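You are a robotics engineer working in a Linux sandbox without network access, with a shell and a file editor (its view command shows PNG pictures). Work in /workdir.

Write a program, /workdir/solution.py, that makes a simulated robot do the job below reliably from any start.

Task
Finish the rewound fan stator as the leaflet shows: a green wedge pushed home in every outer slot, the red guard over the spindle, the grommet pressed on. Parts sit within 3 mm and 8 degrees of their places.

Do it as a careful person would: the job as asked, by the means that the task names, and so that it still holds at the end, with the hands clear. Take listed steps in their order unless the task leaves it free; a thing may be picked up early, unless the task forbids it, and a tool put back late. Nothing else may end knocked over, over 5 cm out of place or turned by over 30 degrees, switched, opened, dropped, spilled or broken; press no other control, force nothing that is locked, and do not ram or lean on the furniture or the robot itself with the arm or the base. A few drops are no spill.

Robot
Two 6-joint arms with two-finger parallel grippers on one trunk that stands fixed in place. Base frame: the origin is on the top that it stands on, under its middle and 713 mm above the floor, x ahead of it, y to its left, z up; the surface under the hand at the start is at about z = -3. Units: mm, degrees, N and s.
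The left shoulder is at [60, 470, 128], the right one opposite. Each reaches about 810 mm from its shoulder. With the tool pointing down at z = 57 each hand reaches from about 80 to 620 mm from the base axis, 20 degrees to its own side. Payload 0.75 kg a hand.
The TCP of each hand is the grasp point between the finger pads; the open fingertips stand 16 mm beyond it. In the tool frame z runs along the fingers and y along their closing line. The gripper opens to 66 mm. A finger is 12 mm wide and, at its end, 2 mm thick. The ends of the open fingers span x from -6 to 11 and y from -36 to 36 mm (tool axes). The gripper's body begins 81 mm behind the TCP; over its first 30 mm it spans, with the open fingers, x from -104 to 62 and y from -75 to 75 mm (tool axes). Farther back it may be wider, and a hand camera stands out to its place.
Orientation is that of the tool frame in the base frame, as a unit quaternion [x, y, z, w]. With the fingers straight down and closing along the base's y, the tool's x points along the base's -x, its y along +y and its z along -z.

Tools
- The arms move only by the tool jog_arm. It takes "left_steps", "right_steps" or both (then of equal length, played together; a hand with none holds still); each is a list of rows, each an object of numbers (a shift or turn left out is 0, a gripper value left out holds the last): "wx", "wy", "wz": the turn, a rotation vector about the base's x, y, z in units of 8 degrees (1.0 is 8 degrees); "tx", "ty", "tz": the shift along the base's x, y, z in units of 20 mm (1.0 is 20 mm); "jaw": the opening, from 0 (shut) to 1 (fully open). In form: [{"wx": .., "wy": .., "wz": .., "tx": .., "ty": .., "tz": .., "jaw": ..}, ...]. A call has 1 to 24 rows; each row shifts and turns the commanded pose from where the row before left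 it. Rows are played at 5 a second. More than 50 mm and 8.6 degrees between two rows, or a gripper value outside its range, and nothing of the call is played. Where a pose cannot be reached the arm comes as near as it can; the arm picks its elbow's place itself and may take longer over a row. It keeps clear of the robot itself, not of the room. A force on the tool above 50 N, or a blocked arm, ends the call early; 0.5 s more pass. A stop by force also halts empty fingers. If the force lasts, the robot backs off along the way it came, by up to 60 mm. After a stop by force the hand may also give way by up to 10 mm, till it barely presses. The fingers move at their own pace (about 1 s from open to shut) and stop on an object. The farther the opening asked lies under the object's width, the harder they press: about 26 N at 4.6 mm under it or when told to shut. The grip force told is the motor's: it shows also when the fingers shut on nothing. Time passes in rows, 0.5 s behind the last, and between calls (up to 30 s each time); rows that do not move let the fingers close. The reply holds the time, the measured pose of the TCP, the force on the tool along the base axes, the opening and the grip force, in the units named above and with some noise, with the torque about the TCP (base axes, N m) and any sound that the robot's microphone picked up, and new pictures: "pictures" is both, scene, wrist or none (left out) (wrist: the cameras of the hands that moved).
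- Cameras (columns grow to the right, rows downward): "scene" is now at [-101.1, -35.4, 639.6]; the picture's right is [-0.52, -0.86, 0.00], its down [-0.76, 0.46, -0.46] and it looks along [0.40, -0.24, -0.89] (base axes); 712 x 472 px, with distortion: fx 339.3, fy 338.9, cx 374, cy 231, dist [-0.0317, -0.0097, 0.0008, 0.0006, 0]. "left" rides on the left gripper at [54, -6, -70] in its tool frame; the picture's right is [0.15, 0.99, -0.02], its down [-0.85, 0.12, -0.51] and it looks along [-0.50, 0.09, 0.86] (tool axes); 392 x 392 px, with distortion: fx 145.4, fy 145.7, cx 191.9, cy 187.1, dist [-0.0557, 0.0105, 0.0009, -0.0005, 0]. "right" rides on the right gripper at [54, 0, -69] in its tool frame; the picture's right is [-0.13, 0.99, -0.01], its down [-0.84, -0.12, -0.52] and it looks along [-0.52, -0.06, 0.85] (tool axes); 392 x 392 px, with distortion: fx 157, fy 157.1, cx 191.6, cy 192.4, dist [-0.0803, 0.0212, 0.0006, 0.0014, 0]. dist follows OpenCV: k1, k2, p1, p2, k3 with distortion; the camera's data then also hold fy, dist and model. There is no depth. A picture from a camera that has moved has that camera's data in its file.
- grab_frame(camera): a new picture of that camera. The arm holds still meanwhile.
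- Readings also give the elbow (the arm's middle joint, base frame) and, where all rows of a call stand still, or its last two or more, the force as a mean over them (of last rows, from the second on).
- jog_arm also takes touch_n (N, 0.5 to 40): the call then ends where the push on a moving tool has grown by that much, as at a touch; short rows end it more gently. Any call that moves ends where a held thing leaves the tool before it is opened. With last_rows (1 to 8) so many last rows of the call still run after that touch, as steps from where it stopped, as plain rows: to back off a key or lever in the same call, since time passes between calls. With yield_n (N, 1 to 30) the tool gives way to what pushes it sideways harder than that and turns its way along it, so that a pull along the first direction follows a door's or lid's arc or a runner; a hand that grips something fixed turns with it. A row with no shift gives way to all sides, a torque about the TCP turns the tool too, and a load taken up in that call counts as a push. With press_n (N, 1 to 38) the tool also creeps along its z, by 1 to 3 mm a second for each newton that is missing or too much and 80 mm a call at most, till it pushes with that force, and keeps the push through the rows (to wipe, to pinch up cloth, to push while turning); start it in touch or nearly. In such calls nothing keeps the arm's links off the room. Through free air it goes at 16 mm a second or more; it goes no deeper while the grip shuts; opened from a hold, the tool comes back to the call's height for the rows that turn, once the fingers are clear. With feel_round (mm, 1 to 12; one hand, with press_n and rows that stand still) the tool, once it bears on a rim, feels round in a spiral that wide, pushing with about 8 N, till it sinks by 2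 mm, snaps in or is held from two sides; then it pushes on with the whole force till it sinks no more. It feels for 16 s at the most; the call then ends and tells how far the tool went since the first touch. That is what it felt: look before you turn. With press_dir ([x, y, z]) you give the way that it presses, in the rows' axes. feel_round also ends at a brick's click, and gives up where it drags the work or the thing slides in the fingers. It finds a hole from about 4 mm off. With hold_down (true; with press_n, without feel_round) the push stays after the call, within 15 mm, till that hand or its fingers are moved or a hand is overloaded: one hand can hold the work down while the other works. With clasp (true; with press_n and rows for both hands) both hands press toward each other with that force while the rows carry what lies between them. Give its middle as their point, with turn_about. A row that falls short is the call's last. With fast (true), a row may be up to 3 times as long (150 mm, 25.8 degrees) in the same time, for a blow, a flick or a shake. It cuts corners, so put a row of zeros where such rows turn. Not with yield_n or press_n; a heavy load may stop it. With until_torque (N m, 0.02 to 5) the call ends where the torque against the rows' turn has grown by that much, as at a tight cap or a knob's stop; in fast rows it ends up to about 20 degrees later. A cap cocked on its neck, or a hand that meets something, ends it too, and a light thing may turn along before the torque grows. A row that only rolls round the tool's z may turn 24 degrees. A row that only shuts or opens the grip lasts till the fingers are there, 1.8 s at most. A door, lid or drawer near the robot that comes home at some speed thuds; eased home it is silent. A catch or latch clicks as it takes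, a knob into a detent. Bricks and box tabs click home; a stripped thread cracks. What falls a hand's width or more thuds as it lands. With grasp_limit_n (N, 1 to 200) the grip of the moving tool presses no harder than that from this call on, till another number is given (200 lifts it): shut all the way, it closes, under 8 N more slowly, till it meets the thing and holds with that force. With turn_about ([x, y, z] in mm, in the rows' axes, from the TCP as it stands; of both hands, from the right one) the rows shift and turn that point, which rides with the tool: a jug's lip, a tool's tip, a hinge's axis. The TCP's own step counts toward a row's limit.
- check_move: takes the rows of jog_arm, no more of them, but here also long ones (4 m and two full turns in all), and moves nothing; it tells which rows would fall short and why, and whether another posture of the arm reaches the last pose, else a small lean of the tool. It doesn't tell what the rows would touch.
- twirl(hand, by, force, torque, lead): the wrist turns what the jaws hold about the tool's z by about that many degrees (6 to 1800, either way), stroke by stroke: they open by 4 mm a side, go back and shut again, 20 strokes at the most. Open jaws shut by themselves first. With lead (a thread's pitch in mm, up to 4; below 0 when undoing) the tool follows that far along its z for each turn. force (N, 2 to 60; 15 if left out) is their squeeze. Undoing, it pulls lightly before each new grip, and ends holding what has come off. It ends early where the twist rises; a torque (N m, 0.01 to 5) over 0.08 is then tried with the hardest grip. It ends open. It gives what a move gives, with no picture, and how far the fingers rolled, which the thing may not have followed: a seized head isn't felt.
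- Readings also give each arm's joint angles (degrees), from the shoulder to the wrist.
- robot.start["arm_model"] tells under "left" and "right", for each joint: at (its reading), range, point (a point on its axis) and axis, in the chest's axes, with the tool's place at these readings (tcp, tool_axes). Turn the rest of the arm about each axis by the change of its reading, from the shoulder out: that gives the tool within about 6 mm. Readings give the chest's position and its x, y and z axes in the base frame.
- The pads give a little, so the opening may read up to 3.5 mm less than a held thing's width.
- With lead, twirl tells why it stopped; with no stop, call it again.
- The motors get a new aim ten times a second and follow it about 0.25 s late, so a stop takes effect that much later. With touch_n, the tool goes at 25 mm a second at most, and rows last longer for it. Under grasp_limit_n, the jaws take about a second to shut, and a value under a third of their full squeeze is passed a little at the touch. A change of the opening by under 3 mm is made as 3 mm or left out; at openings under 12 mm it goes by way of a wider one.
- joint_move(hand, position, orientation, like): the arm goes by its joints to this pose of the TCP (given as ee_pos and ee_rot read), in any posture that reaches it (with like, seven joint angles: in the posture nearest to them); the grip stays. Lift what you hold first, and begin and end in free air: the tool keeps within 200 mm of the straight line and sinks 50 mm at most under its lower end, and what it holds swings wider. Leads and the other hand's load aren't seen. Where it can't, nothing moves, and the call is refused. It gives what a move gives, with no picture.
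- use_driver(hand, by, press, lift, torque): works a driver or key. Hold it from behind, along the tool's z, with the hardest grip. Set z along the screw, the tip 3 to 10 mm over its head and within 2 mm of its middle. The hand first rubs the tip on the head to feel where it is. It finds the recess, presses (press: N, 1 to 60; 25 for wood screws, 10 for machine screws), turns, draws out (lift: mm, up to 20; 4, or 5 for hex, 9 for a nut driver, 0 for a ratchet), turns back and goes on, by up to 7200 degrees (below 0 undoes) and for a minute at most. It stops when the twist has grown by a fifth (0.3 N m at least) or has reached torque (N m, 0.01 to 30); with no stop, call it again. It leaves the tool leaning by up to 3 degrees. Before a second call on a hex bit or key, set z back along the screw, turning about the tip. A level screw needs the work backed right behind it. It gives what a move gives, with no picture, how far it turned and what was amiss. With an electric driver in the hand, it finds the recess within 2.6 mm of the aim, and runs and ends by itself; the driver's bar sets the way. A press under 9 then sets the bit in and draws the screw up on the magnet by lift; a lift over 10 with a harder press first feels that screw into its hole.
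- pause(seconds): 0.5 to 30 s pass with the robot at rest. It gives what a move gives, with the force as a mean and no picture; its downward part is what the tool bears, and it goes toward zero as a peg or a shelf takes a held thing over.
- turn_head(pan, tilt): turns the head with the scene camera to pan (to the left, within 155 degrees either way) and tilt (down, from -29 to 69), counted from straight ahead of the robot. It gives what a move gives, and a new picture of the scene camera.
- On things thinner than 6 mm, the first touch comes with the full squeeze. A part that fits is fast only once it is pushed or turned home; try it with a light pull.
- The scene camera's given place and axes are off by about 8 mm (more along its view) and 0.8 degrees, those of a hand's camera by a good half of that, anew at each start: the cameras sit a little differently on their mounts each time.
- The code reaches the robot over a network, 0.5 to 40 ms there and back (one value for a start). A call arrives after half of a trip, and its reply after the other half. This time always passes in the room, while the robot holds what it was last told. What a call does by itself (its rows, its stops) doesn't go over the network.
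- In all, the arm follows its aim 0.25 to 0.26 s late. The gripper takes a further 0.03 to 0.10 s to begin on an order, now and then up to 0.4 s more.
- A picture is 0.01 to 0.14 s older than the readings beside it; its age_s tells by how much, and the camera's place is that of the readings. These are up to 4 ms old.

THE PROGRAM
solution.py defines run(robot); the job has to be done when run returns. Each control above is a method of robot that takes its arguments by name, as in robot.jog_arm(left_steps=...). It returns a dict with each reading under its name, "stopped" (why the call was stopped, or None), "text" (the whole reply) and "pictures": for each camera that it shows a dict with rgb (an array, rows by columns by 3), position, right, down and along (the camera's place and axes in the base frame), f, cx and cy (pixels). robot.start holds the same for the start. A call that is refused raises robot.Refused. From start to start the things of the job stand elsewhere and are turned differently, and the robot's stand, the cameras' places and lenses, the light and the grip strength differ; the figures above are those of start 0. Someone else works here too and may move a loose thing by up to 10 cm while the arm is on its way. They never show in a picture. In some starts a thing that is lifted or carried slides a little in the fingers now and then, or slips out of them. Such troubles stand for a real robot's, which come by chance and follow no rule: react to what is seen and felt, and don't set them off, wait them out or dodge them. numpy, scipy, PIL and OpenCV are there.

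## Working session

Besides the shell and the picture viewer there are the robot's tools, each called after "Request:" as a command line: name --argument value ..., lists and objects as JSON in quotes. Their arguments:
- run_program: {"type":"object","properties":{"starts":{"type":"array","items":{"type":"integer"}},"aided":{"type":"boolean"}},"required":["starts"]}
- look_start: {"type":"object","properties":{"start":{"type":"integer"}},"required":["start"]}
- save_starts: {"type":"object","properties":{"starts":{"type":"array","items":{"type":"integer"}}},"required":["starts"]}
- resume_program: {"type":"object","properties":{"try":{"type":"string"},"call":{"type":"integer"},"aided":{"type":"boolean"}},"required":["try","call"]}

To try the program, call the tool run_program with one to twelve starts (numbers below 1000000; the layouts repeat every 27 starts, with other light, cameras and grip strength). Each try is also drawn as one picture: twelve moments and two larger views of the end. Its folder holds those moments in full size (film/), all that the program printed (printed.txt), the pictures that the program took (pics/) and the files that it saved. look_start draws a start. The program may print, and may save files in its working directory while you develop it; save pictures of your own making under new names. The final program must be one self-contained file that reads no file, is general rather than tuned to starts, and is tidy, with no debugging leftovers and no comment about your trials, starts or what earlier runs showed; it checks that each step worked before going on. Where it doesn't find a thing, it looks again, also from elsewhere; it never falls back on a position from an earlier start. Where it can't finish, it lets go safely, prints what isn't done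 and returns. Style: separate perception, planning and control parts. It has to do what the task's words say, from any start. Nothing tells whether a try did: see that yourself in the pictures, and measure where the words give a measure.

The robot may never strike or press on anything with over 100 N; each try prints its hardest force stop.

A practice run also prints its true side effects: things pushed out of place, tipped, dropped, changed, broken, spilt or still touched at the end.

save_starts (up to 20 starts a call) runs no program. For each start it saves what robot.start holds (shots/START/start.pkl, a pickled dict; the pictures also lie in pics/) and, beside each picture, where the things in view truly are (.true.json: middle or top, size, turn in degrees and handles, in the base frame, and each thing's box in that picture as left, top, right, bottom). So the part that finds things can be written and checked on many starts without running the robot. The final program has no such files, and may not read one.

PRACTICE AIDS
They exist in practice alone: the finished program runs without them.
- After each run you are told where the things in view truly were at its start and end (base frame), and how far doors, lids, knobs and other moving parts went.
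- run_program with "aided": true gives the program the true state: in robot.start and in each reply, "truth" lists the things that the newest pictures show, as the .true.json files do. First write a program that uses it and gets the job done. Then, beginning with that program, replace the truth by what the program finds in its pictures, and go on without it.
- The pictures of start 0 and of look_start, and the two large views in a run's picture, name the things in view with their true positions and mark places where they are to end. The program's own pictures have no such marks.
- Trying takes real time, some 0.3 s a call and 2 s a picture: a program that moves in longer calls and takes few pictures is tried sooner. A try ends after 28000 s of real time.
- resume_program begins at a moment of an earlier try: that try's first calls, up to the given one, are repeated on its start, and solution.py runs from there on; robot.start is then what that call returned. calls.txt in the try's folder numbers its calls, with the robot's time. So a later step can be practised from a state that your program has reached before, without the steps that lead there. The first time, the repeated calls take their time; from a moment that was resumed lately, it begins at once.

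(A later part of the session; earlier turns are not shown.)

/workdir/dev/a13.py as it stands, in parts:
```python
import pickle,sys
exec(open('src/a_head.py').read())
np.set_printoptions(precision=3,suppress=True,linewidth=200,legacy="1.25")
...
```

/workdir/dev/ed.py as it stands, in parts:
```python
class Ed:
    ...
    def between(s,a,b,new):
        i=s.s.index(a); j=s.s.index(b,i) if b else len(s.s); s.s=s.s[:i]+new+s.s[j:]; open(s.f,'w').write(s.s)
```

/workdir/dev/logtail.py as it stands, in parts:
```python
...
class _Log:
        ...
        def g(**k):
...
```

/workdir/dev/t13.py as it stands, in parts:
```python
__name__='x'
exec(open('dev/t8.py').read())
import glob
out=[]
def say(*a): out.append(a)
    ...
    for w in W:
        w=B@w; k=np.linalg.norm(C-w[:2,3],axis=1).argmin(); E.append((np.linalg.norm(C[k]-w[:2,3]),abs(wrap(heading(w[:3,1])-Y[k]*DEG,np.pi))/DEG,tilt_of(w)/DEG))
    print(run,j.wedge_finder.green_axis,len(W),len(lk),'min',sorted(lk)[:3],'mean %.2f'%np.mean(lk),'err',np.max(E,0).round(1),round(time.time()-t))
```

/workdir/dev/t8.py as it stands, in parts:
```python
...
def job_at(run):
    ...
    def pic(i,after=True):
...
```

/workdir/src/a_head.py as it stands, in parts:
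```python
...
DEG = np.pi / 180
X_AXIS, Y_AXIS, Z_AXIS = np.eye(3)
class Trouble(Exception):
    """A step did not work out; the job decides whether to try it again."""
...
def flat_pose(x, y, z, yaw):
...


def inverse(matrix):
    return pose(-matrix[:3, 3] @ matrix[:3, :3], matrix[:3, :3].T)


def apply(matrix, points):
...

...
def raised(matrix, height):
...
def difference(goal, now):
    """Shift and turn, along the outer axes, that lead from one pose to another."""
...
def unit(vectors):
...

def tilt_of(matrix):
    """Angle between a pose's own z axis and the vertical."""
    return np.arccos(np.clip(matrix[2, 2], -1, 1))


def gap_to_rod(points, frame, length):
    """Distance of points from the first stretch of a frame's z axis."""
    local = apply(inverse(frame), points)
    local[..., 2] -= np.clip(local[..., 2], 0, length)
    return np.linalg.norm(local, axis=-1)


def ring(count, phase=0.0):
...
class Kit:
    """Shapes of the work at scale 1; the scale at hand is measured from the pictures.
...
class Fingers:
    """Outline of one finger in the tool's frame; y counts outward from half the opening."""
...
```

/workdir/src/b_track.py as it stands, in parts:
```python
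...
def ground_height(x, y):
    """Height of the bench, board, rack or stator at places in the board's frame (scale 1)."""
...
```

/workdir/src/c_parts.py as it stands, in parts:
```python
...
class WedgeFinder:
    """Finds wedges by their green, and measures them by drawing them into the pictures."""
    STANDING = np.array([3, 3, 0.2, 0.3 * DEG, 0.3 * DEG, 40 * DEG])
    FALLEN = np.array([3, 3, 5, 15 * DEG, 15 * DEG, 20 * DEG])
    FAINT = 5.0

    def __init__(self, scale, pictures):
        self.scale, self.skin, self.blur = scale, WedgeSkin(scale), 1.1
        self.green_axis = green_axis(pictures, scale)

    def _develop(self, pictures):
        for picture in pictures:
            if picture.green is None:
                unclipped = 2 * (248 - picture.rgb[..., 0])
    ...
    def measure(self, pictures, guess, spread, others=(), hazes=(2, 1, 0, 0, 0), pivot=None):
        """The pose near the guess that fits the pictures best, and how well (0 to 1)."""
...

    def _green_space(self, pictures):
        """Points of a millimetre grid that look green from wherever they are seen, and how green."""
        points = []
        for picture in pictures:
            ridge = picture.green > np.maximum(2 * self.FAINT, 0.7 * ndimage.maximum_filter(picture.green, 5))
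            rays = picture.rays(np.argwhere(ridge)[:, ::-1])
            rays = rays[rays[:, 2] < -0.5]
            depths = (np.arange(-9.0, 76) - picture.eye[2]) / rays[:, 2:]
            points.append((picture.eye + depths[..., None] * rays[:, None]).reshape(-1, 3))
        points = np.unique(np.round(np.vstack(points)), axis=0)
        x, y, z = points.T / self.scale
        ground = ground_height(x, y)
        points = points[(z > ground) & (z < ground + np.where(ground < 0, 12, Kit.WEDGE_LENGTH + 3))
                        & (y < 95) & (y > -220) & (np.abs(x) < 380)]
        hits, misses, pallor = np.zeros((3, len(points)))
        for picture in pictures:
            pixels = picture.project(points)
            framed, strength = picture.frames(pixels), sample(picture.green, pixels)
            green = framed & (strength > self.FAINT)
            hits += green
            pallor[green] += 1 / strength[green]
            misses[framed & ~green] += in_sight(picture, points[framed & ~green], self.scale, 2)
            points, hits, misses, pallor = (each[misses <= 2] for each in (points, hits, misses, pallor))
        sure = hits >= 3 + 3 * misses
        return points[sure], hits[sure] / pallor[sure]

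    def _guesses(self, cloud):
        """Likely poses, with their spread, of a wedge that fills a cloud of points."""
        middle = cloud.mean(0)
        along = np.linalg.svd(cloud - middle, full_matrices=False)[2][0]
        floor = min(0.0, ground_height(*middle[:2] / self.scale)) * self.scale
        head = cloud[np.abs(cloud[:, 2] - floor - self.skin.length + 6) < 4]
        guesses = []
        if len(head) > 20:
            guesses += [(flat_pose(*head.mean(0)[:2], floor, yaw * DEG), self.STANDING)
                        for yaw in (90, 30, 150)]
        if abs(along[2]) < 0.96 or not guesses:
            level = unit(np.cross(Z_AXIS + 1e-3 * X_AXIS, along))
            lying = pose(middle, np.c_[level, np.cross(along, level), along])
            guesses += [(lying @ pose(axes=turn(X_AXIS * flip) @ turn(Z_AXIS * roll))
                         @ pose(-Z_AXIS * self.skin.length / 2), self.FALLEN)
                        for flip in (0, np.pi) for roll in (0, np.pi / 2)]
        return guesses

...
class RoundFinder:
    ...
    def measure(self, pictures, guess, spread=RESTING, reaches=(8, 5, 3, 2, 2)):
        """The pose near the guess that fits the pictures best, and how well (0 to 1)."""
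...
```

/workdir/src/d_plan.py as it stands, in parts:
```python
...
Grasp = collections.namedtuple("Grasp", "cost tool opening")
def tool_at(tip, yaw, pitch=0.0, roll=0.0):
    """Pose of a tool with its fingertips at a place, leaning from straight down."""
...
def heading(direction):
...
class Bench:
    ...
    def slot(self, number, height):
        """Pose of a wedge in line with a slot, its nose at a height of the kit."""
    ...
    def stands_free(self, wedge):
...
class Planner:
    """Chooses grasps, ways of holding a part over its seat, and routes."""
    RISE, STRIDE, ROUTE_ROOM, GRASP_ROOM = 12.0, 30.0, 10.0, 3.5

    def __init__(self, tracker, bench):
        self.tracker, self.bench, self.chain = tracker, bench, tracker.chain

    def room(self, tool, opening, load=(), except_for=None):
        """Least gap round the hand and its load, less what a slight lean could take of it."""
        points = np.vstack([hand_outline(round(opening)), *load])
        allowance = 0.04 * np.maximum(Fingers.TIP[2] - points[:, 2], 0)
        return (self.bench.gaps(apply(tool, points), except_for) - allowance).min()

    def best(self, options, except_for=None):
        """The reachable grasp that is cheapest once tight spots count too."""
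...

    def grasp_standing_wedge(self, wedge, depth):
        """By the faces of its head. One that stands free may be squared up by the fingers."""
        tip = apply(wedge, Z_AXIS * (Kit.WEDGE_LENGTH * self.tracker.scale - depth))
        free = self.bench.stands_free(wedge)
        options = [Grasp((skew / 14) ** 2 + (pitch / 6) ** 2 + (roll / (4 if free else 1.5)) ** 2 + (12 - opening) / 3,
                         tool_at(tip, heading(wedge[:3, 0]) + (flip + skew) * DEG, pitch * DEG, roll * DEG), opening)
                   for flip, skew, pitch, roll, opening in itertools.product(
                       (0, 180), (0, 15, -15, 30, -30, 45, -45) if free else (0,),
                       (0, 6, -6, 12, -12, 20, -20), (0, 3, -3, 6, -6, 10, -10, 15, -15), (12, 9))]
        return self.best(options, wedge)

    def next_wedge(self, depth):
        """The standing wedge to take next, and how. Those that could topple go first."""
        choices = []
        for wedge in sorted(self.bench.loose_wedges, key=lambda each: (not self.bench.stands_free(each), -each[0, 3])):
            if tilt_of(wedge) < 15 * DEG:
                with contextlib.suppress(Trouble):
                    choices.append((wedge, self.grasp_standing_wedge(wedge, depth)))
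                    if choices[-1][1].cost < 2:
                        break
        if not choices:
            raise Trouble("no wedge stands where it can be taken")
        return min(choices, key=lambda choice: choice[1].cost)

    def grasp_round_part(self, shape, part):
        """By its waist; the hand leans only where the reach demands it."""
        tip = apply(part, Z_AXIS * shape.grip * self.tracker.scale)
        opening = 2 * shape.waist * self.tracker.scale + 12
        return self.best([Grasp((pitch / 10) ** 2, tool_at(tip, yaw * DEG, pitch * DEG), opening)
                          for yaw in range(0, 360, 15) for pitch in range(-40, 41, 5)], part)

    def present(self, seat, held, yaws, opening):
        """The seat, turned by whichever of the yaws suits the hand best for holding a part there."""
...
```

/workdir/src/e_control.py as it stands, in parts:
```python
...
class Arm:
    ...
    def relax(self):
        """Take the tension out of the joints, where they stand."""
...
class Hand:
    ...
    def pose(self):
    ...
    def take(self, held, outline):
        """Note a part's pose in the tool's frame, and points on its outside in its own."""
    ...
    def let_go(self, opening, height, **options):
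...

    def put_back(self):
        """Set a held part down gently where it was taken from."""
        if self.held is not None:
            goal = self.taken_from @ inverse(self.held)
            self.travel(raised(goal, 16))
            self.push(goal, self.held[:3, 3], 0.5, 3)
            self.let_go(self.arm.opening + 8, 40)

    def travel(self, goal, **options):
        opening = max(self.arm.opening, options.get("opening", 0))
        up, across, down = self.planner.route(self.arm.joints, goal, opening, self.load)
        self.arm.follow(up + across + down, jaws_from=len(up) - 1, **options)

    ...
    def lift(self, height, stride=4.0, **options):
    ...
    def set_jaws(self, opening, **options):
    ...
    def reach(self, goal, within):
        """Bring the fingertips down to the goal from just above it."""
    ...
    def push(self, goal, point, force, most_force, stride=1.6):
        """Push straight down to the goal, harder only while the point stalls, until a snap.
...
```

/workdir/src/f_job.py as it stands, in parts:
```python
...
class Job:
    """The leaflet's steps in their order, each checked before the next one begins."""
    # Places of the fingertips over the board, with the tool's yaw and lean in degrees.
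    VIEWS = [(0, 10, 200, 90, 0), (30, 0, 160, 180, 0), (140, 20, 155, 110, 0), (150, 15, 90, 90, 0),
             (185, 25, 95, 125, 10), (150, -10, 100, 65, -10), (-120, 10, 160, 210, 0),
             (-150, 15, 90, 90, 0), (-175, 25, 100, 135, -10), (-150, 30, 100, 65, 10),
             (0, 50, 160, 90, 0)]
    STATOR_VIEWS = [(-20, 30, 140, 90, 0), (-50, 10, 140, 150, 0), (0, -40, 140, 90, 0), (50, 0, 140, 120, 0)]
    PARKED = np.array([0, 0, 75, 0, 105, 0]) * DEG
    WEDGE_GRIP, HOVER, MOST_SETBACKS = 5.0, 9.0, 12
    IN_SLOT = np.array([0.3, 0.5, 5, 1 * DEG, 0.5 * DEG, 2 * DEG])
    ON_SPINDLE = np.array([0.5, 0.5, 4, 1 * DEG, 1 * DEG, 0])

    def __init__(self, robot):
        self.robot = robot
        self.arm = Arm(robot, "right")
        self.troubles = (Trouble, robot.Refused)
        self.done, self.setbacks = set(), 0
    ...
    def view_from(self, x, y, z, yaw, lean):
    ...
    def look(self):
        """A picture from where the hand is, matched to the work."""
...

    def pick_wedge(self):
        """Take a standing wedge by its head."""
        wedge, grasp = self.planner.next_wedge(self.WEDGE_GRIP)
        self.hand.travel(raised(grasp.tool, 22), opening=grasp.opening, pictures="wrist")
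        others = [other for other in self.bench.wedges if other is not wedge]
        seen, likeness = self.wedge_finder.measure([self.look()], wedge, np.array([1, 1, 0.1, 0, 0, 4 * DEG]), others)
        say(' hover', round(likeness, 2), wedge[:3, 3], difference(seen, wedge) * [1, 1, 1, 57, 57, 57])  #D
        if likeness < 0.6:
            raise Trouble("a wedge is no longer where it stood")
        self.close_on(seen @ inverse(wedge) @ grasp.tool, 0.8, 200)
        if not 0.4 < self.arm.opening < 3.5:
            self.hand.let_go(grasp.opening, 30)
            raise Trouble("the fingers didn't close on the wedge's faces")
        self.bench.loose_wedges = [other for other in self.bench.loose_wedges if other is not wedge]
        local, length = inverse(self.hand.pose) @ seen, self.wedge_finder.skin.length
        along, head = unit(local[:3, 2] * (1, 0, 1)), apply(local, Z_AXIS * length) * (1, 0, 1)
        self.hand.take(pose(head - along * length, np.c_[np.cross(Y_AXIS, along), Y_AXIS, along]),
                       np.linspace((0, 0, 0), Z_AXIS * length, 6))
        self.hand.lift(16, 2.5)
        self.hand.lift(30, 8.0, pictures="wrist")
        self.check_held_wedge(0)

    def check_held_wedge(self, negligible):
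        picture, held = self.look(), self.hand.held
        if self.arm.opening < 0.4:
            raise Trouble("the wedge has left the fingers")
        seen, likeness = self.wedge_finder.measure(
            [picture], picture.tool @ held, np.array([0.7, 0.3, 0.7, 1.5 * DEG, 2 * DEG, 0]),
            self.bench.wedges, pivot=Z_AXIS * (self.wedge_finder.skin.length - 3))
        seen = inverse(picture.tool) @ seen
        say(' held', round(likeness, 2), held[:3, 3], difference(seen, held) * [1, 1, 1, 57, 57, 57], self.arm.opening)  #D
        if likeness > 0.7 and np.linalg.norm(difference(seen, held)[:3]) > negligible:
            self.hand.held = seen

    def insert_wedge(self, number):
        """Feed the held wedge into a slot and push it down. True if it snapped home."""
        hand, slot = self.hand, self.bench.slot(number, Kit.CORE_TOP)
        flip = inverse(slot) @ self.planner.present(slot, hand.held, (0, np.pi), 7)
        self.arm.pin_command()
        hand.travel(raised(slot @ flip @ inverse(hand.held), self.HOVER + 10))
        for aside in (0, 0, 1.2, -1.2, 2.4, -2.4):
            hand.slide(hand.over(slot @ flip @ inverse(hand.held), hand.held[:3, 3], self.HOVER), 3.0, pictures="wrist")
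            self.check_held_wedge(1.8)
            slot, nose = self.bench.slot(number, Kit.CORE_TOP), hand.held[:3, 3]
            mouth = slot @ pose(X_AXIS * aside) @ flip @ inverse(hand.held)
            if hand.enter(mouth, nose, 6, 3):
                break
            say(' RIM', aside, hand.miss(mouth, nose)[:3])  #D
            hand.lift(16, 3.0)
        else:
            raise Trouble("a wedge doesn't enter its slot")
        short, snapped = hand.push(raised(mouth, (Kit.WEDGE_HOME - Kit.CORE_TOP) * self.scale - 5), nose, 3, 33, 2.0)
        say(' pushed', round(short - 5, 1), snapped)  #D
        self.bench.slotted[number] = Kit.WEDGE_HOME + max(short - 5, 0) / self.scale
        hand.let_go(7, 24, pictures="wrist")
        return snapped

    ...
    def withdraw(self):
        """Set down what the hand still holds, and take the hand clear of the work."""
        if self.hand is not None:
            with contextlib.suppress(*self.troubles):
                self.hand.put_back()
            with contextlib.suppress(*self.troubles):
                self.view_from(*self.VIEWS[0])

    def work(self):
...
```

```bash
cd /workdir && cat > /tmp/e.py <<'E'
exec(open('dev/ed.py').read()); e=Ed('a_head.py')
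e('''def inverse(matrix):''','''def rod_pose(middle, along, length):
    """Pose at the foot of a rod that is not upright: z along it, x level, y upward."""
    level = unit(np.cross(Z_AXIS + 1e-6 * X_AXIS, along))
    return pose(middle - along * length / 2, np.c_[level, np.cross(along, level), along])


def inverse(matrix):''')
e=Ed('c_parts.py')
e('''    FAINT = 5.0
''','''    LYING = np.array([3, 0.2, 4, 0.3 * DEG, 15 * DEG, 1 * DEG])
    FAINT = 5.0
''')
e.between('            level = unit(np.cross(Z_AXIS + 1e-3','        return guesses','''            guesses += [(rod_pose(middle, way * along, self.skin.length), self.FALLEN) for way in (1, -1)]
''')
e('''    def _green_space(self, pictures):''','''    def measure_fallen(self, pictures, guess, others):
        """As measure, for a wedge that lies or leans and may do so either way round."""
        middle, along, spread = apply(guess, Z_AXIS * self.skin.length / 2), guess[:3, 2], self.FALLEN
        resting = (ground_height(*middle[:2] / self.scale) + Kit.WEDGE_THICK / 2) * self.scale
        if middle[2] < resting + 3:
            middle[2], along, spread = resting, unit(along * (1, 1, 0)), self.LYING
        results = [self.measure(pictures, rod_pose(middle, way * along, self.skin.length), spread, others) for way in (1, -1)]
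        say(' fallen', [(r[0][:3, 3], r[0][:3, 2], round(r[1], 4)) for r in results])  #D
        return max(results, key=lambda result: result[1])

    def _green_space(self, pictures):''')
e=Ed('d_plan.py')
e.between('    def next_wedge','    def grasp_round_part','''    def grasp_fallen_wedge(self, wedge):
        """From above; the fingers stand just over it, to feel their way down from there."""
        length = Kit.WEDGE_LENGTH * self.tracker.scale
        options = [Grasp((aside / 8) ** 2 + (pitch / 6) ** 2 + (roll / 3) ** 2 + (16 - opening) / 3,
                         tool_at(apply(wedge, Z_AXIS * (length / 2 + aside)) + 2.5 * Z_AXIS,
                                 heading(wedge[:3, 2]) + flip * DEG, pitch * DEG, roll * DEG), opening)
                   for flip, aside, pitch, roll, opening in itertools.product(
                       (0, 180), (0, 9, -9), (0, 8, -8, 16, -16), (0, 5, -5, 10, -10), (16, 11))]
        return self.best(options, wedge)

    def grasp_overhanging_wedge(self, wedge):
        """By the head of a wedge that lies on the ledge, the hand leaning back from it."""
        tip = apply(wedge, Z_AXIS * (Kit.WEDGE_LENGTH * self.tracker.scale - 6)) - Z_AXIS
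        return Grasp(0, tool_at(tip, heading(-wedge[:3, 2]), -self.LEDGE_LEAN), 14)

    def ledge(self):
        """A place on the board's near edge where a wedge can lie with its head overhanging."""
        scale, places = self.tracker.scale, []
        length = Kit.WEDGE_LENGTH * scale
        for x, along in itertools.product(range(-60, 181, 30), ring(24)[17:21]):
            middle = np.array([x, -Kit.BOARD_HALF[1], Kit.WEDGE_THICK / 2]) * scale - along * (length / 2 - self.OVERHANG)
            places.append(rod_pose(middle, along, length))
        grasps = [self.grasp_overhanging_wedge(place) for place in places]
        return self.best(grasps).tool @ inverse(grasps[0].tool) @ places[0]

    def next_wedge(self):
        """The wedge to take next, and how. Those that could topple go first, fallen ones last."""
        wedges = sorted(self.bench.loose_wedges, key=lambda each: (not self.bench.stands_free(each), -each[0, 3]))
        for standing, plan in ((True, self.grasp_standing_wedge), (False, self.grasp_fallen_wedge)):
            choices = []
            for wedge in (each for each in wedges if is_upright(each) == standing):
                with contextlib.suppress(Trouble):
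                    choices.append((wedge, plan(wedge)))
                    if choices[-1][1].cost < 2:
                        break
            if choices:
                return min(choices, key=lambda choice: choice[1].cost)
        raise Trouble("no wedge is seen where it can be taken")

''')
e('def grasp_standing_wedge(self, wedge, depth)','def grasp_standing_wedge(self, wedge)')
e('self.tracker.scale - depth))','self.tracker.scale - self.WEDGE_GRIP))')
e('''12.0, 30.0, 10.0, 3.5
''','''12.0, 30.0, 10.0, 3.5
    WEDGE_GRIP, OVERHANG, LEDGE_LEAN = 5.0, 11.5, 40 * DEG
''')
e=Ed('a_head.py')
e.between('def tilt_of','def gap_to_rod','''def is_upright(matrix):
    """Whether a pose's own z axis is about vertical, either way up."""
    return abs(matrix[2, 2]) > np.cos(25 * DEG)


''')
e=Ed('f_job.py')
e('WEDGE_GRIP, HOVER, MOST_SETBACKS = 5.0, 9.0, 12','HOVER, MOST_SETBACKS = 9.0, 12')
e.between('    def pick_wedge(self)','    def insert_wedge','''    def pick_wedge(self):
        """Take a wedge by its head."""
        wedge, grasp = self.planner.next_wedge()
        self.hand.travel(raised(grasp.tool, 22), opening=grasp.opening, pictures="wrist")
        self.bench.loose_wedges = [other for other in self.bench.loose_wedges if other is not wedge]
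        if is_upright(wedge):
            seen, likeness = self.wedge_finder.measure([self.look()], wedge, np.array([1, 1, 0.1, 0, 0, 4 * DEG]), self.bench.wedges)
            say(' hover', round(likeness, 2), wedge[:3, 3], difference(seen, wedge) * [1, 1, 1, 57, 57, 57])  #D
            if likeness < 0.6:
                raise Trouble("a wedge is no longer where it stood")
            self.hand.reach(seen @ inverse(wedge) @ grasp.tool, 0.8)
        else:
            seen = self.lay_on_ledge(wedge, grasp)
            grasp = self.planner.grasp_overhanging_wedge(seen)
            self.hand.travel(raised(grasp.tool, 22), opening=grasp.opening)
            self.hand.reach(grasp.tool, 0.8)
        self.lift_wedge(seen, grasp.opening)
        if self.arm.opening < 3.2:
            self.hand.held = self.hand.held @ flat_pose(0, 0, 0, np.pi / 2)
        self.check_held_wedge(0)

    def lift_wedge(self, wedge, opening):
        """Shut the fingers on a wedge and lift it. Its pose in the hand gets its x across the pads."""
        self.hand.set_jaws(0, grasp_limit_n=200)
        say(' shut', self.arm.opening, self.arm.reading['right_grip_force'])  #D
        if not 0.4 < self.arm.opening < 7:
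            self.hand.let_go(opening, 30)
            raise Trouble("the fingers didn't close on the wedge")
        local, length = inverse(self.hand.pose) @ wedge, self.wedge_finder.skin.length
        along = unit(local[:3, 2] * (1, 0, 1))
        across = Y_AXIS * np.copysign(1, local[1, 0])
        self.hand.take(pose(local[:3, 3] * (1, 0, 1), np.c_[across, np.cross(along, across), along]),
                       np.linspace((0, 0, 0), Z_AXIS * length, 6))
        self.hand.lift(16, 2.5)
        self.hand.lift(30, 8.0, pictures="wrist")

    def see_fallen_wedge(self, wedge):
        """Measure a wedge that lies under the fingers, from here and from closer by."""
        pictures = [self.look()]
        for _ in range(2):
            self.hand.lift(-7, pictures="wrist")
            pictures.append(self.look())
        seen, likeness = self.wedge_finder.measure_fallen(pictures, wedge, self.bench.wedges)
        if likeness < 0.6:
            raise Trouble("a wedge is no longer where it lay")
        return seen

    def lay_on_ledge(self, wedge, grasp):
        """Lay a fallen wedge on the board's edge, where its head can be taken. Returns its pose."""
        hand, seen = self.hand, self.see_fallen_wedge(wedge)
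        grasp = self.planner.grasp_fallen_wedge(seen)
        hand.travel(raised(grasp.tool, 10), opening=grasp.opening)
        hand.reach(grasp.tool, 1.0)
        hand.push(raised(grasp.tool, -7), Fingers.TIP, 0.5, 1)
        self.arm.relax()
        self.lift_wedge(seen, grasp.opening)
        ledge = self.planner.ledge()
        hand.set_down(ledge, pictures="wrist")
        seen = self.see_fallen_wedge(ledge)
        if np.linalg.norm(difference(seen, ledge)[:3]) > 5:
            raise Trouble("a wedge doesn't lie on the board's edge as it should")
        return seen

    def check_held_wedge(self, negligible):
        picture, held = self.look(), self.hand.held
        if self.arm.opening < 0.4:
            raise Trouble("the wedge has left the fingers")
        pinched, play = np.abs(held[1, :3]), 0.7 if is_upright(held) else 2.0
        spread = np.r_[0.3 * pinched + play * (1 - pinched), np.array([1.5, 1.5, 0]) * DEG]
        seen, likeness = self.wedge_finder.measure([picture], picture.tool @ held, spread, self.bench.wedges,
                                                   pivot=Z_AXIS * (self.wedge_finder.skin.length - 3))
        seen = inverse(picture.tool) @ seen
        say(' held', round(likeness, 2), held[:3, 3], difference(seen, held) * [1, 1, 1, 57, 57, 57], self.arm.opening)  #D
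        if likeness > 0.7 and np.linalg.norm(difference(seen, held)[:3]) > negligible:
            self.hand.held = seen

''')
e('''        short, snapped = hand.push(raised(mouth, (Kit.WEDGE_HOME - Kit.CORE_TOP) * self.scale - 5), nose, 3, 33, 2.0)
        say(' pushed', round(short - 5, 1), snapped)  #D
        self.bench.slotted[number] = Kit.WEDGE_HOME + max(short - 5, 0) / self.scale
        hand.let_go(7, 24, pictures="wrist")''','''        beyond, most_force = (5, 33) if is_upright(hand.held) else (-6, 8)
        home = raised(mouth, (Kit.WEDGE_HOME - Kit.CORE_TOP) * self.scale)
        short, snapped = hand.push(raised(home, -beyond), nose, 3, most_force, 2.0)
        say(' pushed', round(short - beyond, 1), snapped)  #D
        self.bench.slotted[number] = Kit.WEDGE_HOME + max(short - beyond, 0) / self.scale
        hand.let_go(self.arm.opening + 6, 24, pictures="wrist")''')
e=Ed('e_control.py')
e.between('    def put_back(self)','    def travel','''    def set_down(self, place, **options):
        """Set the held part down gently, and leave it."""
        goal = place @ inverse(self.held)
        self.travel(raised(goal, 24))
        self.reach(raised(goal, 13), 1.0)
        self.push(goal, Fingers.TIP, 0.5, 3)
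        self.let_go(self.arm.opening + 10, 26, **options)

''')
e=Ed('f_job.py')
e('''        if self.hand is not None:
            with contextlib.suppress(*self.troubles):
                self.hand.put_back()
            with contextlib.suppress(*self.troubles):
                self.view_from(*self.VIEWS[0])
''','''        if self.hand is None:
            return
        if self.hand.held is not None:
            with contextlib.suppress(*self.troubles):
                self.hand.set_down(self.hand.taken_from)
        with contextlib.suppress(*self.troubles):
            self.view_from(*self.VIEWS[0])
''')
E
python /tmp/e.py; python dev/build.py; sed -i 's/tilt_of(w)/np.arccos(w[2,2])/' dev/t13.py; cat > /tmp/x.py <<'E'
__name__='x'
exec(open('dev/t8.py').read())
out=[]
def say(*a): out.append(a)
for run in ('020_start30','020_start33','020_start34','020_start44','022_start55','021_start42'):
    j,L,pic,P=job_at(run); pl=j.planner
    led=pl.ledge(); g=pl.grasp_overhanging_wedge(led); held=inverse(g.tool)@led
    print(run,j.tracker.state[20:22],'ledge',led[:3,3],led[:3,2],*[np.round(x,1) for x in out[-1][1:4]])
    for n in (8,9,10,11):
        try: pl.present(j.bench.slot(n,Kit.CORE_TOP),held,(0,np.pi),7); print('   ',n,*[np.round(x,1) for x in out[-1][1:4]])
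        except Trouble: print('   ',n,'no')
E
python /tmp/x.py
```

```text
1892 lines
020_start30 [ 269.5  -227.84] ledge [-63.34 -50.61   1.21] [-0. -1. -0.] 0.5 3.8 [ 90.9  11.9 130.2 -53.3  52.3 132.6]
    8 0.2 27.2 [ 91.7   2.9 128.7 -49.5  73.8 -45.4]
    9 0.2 27.2 [ 92.6 -17.8 151.3 -64.6  54.8 -56.4]
    10 0.5 27.2 [  58.4  -41.2  165.2  -55.9   11.3 -113.2]
    11 0.2 27.2 [  9.3 -24.5 156.4  68.9  47.8  68. ]
020_start33 [ 194.98 -112.89] ledge [ 33.56 -52.95   1.29] [-0. -1. -0.] 0.5 3.9 [105.2  14.8 125.2 -49.7  57.6 132.6]
    8 no
    9 0.2 28.8 [106.9   2.6 127.7 -61.2  62.4 -58.5]
    10 0.3 28.8 [ 96.3 -17.2 149.1 -79.7  33.7 -71.8]
    11 0.3 28.8 [ 57.4 -23.7 154.   81.9  14.3  80.6]
020_start34 [ 300.45 -135.03] ledge [-62.47 -50.08   1.2 ] [-0. -1. -0.] 0.4 3.8 [ 86.5  22.9 111.5 -55.7  55.9 122.9]
    8 0.2 14.8 [ 87.2  15.7 110.5 -55.8  75.6 -51.9]
    9 0.2 26.9 [ 84.2  -2.3 135.6 -73.8  50.  -58.7]
    10 0.2 26.9 [  61.   -15.8  149.8 -112.4   12.2  -58. ]
    11 0.3 26.9 [ 30.4  -8.5 142.7  76.   38.2  71.9]
020_start44 [251.32 -88.83] ledge [  0.   -49.64   1.18] [-0. -1. -0.] 0.4 3.8 [ 92.6  16.7 122.9 -54.5  50.  122.6]
    8 no
    9 0.2 26.6 [ 91.6   0.5 133.  -68.8  47.8 -63.3]
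    10 0.2 26.6 [  70.3  -12.4  147.5 -110.8   11.7  -58. ]
    11 0.2 26.6 [ 41.2  -6.3 141.2  83.8  34.2  66.6]
022_start55 [ 186.62 -127.62] ledge [  0.   -49.28   1.17] [-0. -1. -0.] 0.5 3.8 [104.7  16.5 123.1 -48.4  57.7 130.1]
    8 no
    9 0.2 26.3 [107.7   0.6 132.9 -60.8  60.9 -56.9]
    10 0.2 26.3 [ 96.2 -19.1 153.3 -81.2  32.5 -69.7]
    11 0.3 26.3 [ 55.  -24.3 157.2  87.5  17.3  73.2]
021_start42 [ 266.42 -226.09] ledge [-62.7  -50.22   1.2 ] [-0. -1. -0.] 0.5 3.8 [ 90.9  13.2 128.4 -51.3  55.2 130. ]
    8 0.2 26.9 [ 91.8   4.6 126.8 -47.7  76.7 -47.5]
    9 0.2 26.9 [ 93.8 -15.4 149.7 -62.9  58.2 -57.3]
    10 0.5 26.9 [ 64.5 -39.7 164.9 -67.   18.2 -99.5]
    11 0.2 26.9 [ 11.4 -26.1 157.9  71.3  46.9  66.2]
```

```bash
cd /workdir && ls . src dev runs | head -150 && wc -l src/*.py && cat src/a_head.py
```

```text
.:
dev
pics
runs
shots
solution.py
src
start0

dev:
a1.py
a10.py
a11.py
a12.py
a13.py
a2.py
a3.py
a4.py
a5.py
a6.py
a7.py
a8.py
a9.py
build.py
cam.py
cmds.py
drift.py
ed.py
exp1.py
exp2.py
exp3.py
exp4.py
explore_base.py
held.py
kin.py
logtail.py
m.png
m2.png
model.py
mont.py
off.py
rows.py
seg.sh
show.py
sum.py
surveys
t1.py
t10.py
t11.py
t12.py
t13.py
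t2.py
t3.py
t4.py
t5.py
t6.py
t7.py
t8.py
t9.py
tab.py
tab2.py
tr.py
z0.png
z1.png

runs:
002_start1
004_start0
005_start0
006_start0
006_start27
007_start1
007_start17
007_start2
007_start4
007_start7
007_start9
008_start0
009_start1
010_start0
011_start0
012_start0
013_start1
013_start3
014_start1
015_start1
016_start1
016_start2
016_start26
016_start3
017_start0
017_start17
017_start2
017_start26
017_start4
017_start5
017_start7
017_start9
018_start7
019_start7
020_start30
020_start31
020_start33
020_start34
020_start35
020_start37
020_start38
020_start44
021_start17
021_start32
021_start36
021_start39
021_start4
021_start40
021_start41
021_start42
021_start43
021_start7
022_start36
022_start41
022_start45
022_start46
022_start47
022_start48
022_start49
022_start50
022_start51
022_start52
022_start53
022_start55

src:
a_head.py
b_track.py
c_parts.py
d_plan.py
e_control.py
f_job.py
  222 src/a_head.py
  442 src/b_track.py
  317 src/c_parts.py
  228 src/d_plan.py
  250 src/e_control.py
  390 src/f_job.py
 1849 total
"""Finish a rewound fan stator: twelve slot wedges, then the red guard, then the grommet.

Lengths are in mm, angles in radians unless they pass through DEG, poses are 4 x 4 matrices.
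The parts of this file: geometry, perception, planning, control, and the job itself.
"""
import collections
import contextlib
import functools
import itertools

import cv2
import numpy as np
from scipy import ndimage
from scipy.spatial.transform import Rotation

DEG = np.pi / 180
X_AXIS, Y_AXIS, Z_AXIS = np.eye(3)


class Trouble(Exception):
    """A step did not work out; the job decides whether to try it again."""


# ======================================================================================
# Geometry
# ======================================================================================

def turn(vector):
    """Rotation matrix of a rotation vector."""
    return cv2.Rodrigues(np.asarray(vector, float))[0]


def turn_vector(matrix):
    return Rotation.from_matrix(matrix[:3, :3]).as_rotvec()


def pose(place=(0, 0, 0), axes=np.eye(3)):
    matrix = np.eye(4)
    matrix[:3, :3], matrix[:3, 3] = axes, place
    return matrix


def nudge(twist):
    """The pose for a shift (first three numbers) and a turn (last three)."""
    return pose(twist[:3], turn(twist[3:]))


def flat_pose(x, y, z, yaw):
    return pose((x, y, z), turn(Z_AXIS * yaw))


def rod_pose(middle, along, length):
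    """Pose at the foot of a rod that is not upright: z along it, x level, y upward."""
    level = unit(np.cross(Z_AXIS + 1e-6 * X_AXIS, along))
    return pose(middle - along * length / 2, np.c_[level, np.cross(along, level), along])


def inverse(matrix):
    return pose(-matrix[:3, 3] @ matrix[:3, :3], matrix[:3, :3].T)


def apply(matrix, points):
    return np.asarray(points, float) @ matrix[:3, :3].T + matrix[:3, 3]


def nudged(matrix, twist, pivot):
    """A pose shifted along its own axes and turned about one of its own points."""
    return matrix @ pose(pivot) @ nudge(twist) @ pose(-np.asarray(pivot))


def raised(matrix, height):
    return pose(Z_AXIS * height) @ matrix


def difference(goal, now):
    """Shift and turn, along the outer axes, that lead from one pose to another."""
    return np.r_[goal[:3, 3] - now[:3, 3], turn_vector(goal[:3, :3] @ now[:3, :3].T)]


def unit(vectors):
    return vectors / (np.linalg.norm(vectors, axis=-1, keepdims=True) + 1e-12)


def wrap(angle, period=2 * np.pi):
    return (angle + period / 2) % period - period / 2


def is_upright(matrix):
    """Whether a pose's own z axis is about vertical, either way up."""
    return abs(matrix[2, 2]) > np.cos(25 * DEG)


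def gap_to_rod(points, frame, length):
    """Distance of points from the first stretch of a frame's z axis."""
    local = apply(inverse(frame), points)
    local[..., 2] -= np.clip(local[..., 2], 0, length)
    return np.linalg.norm(local, axis=-1)


def ring(count, phase=0.0):
    angles = phase + np.arange(count) * 2 * np.pi / count
    return np.c_[np.cos(angles), np.sin(angles), np.zeros(count)]


RoundShape = collections.namedtuple("RoundShape", "name radius rim height waist bore tint home grip squeeze push")


class Kit:
    """Shapes of the work at scale 1; the scale at hand is measured from the pictures.

    The board's frame has its origin on the board's top under the spindle, x along the
    board towards the robot's right and y away from the robot.
    """
    BOARD_HALF, BOARD_THICK, BOARD_EDGE = (254.8, 68.05), 8.25, -0.65
    RACKS = [(x, y) for x in (-130.0, 130.0) for y in (-20.0, 20.0)]
    RACK_HALF, RACK_TOP, RACK_PITCH = (42.8, 10.0), 11.1, 32.0
    CORE_RADIUS, CORE_FOOT, CORE_TOP, COIL_TOP = 60.0, 28.7, 45.9, 51.2
    BOSS_RADIUS = 28.0
    HOLES, HOLE_RADIUS = 18.65 * ring(6, 12 * DEG), 4.0
    HUB_RADIUS, SPINDLE_RADIUS, BORE_RADIUS, SPINDLE_TOP = 9.0, 7.2, 4.3, 95.8
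    SLOTS = range(12)
    SLOT_ANGLES, SLOT_RADIUS = (15 + 30 * np.array(SLOTS)) * DEG, 55.6
    WEDGE_LENGTH, WEDGE_WIDTH, WEDGE_THICK = 31.0, 5.6, 2.3
    TAPER_LENGTH, NOSE_WIDTH, NOSE_THICK = 2.5, 3.2, 1.0
    WEDGE_HOME = 26.0
    GUARD = RoundShape("guard", radius=25.4, rim=(1.25, 2.8), height=15.7, waist=12.6, bore=9.55,
                       tint=(1, -1.3, 0), home=CORE_TOP, grip=8.0, squeeze=200, push=8)
    GROMMET = RoundShape("grommet", radius=10.93, rim=(0.75, 12.1), height=13.55, waist=10.9, bore=2.87,
                         tint=(-1, 0, 0), home=86.3, grip=4.5, squeeze=9, push=26)
    ROUND_PARTS = (GUARD, GROMMET)


class Fingers:
    """Outline of one finger in the tool's frame; y counts outward from half the opening."""
    FRONT = np.array([8.4, 0.0, 16.0])
    BACK = np.array([-1.2, 0.0, 16.0])
    OUTER = np.array([8.4, 1.5, 16.0])
    OUTER_RISE = np.array([0.19, 0.45, -1.0])
    BACK_RISE = np.array([-0.37, 0.11, -1.0])
    KNUCKLE = np.array([27.0, 10.0, -44.0])
    TIP = np.array([3.6, 0.0, 16.0])
    FULL_OPENING = 66.0

    @staticmethod
    def placed(points, side, opening):
        return (np.asarray(points) + Y_AXIS * opening / 2) * (1, side, 1)


class Chain:
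    """Kinematics of one arm as its motors read it."""
    MOVING, STRAIGHTEST_ELBOW = [0, 1, 3, 4, 5, 6], 22 * DEG

    def __init__(self, start, side):
        model, chest = start["arm_model"][side], np.array(start["chest position"])
        self.side = side
        self.rest = np.array(model["at"])[self.MOVING] * DEG
        self.limits = (np.array(model["range"])[self.MOVING] + (3, -3)) * DEG
        self.limits[2, 0] = self.STRAIGHTEST_ELBOW
        self.points = np.array(model["point"])[self.MOVING] + chest
        self.axes = unit(np.array(model["axis"])[self.MOVING])
        tool_axes = Rotation.from_matrix(np.array(model["tool_axes"]).T).as_matrix()
        self.tool = pose(model["tcp"] + chest, tool_axes)

    def _links(self, joints):
        moved, axes, points = np.eye(4), [], []
        for axis, point, angle in zip(self.axes, self.points, joints - self.rest):
            axes.append(moved[:3, :3] @ axis)
            points.append(apply(moved, point))
            spin = turn(axis * angle)
            moved = moved @ pose(point - spin @ point, spin)
        return moved @ self.tool, np.array(axes), np.array(points)

    def forward(self, joints):
        return self._links(joints)[0]

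    def jacobian(self, joints, point=(0, 0, 0)):
        tool, axes, points = self._links(joints)
        return np.vstack([np.cross(axes, apply(tool, point) - points).T, axes.T])

    def gravity(self, joints):
        """Torque (N m) of the arm's own weight on each joint."""
        tool, axes, points = self._links(joints)
        masses = [(0.8, (points[1] + points[2]) / 2, 2), (0.75, (points[2] + points[4]) / 2, 3),
                  (1.0, points[4] + 90 * tool[:3, 2], 6)]
        torque = np.zeros(6)
        for mass, centre, carried in masses:
            lever = (centre - points[:carried]) * mass * 9.81e-3
            torque[:carried] += lever[:, 0] * axes[:carried, 1] - lever[:, 1] * axes[:carried, 0]
        return torque

    def _first_guess(self, goal):
        way = apply(goal, -200 * Z_AXIS) - self.points[0]
        joints = np.r_[np.arctan2(way[1], way[0]), np.array([20, 85, 0, 75, 0]) * DEG]
        across = goal[:3, 1] @ self.forward(joints)[:3, :3]
        joints[5] = np.arctan2(-across[0], across[1])
        return joints

    def solve(self, goal, joints=None):
        """Joints, near the given ones if any, that put the tool at the goal, or None."""
        joints = self._first_guess(goal) if joints is None else joints
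        for _ in range(30):
            error = difference(goal, self.forward(joints))
            if np.abs(error).max() < 1e-5:
                return joints
            step = np.linalg.lstsq(self.jacobian(joints), error, rcond=None)[0]
            joints = joints + step * min(1.0, 0.4 / np.abs(step).max())
            joints = np.clip(joints, self.limits[:, 0], self.limits[:, 1])
        return None

    def joints_of(self, reading):
        """The joint readings, sharpened by the finer reading of the tool's pose."""
        joints = np.array(reading[self.side + "_joint angles"])[self.MOVING] * DEG
        weights = np.repeat([1 / 0.08, 1 / 0.0007], 3)
        error = difference(self.pose_of(reading), self.forward(joints)) * weights
        system = np.vstack([self.jacobian(joints) * weights[:, None], np.eye(6) / 0.001])
        return joints + np.linalg.lstsq(system, np.r_[error, np.zeros(6)], rcond=None)[0]

    def pose_of(self, reading):
        axes = Rotation.from_quat(reading[self.side + "_ee_rot"]).as_matrix()
        return pose(reading[self.side + "_ee_pos"], axes)
```

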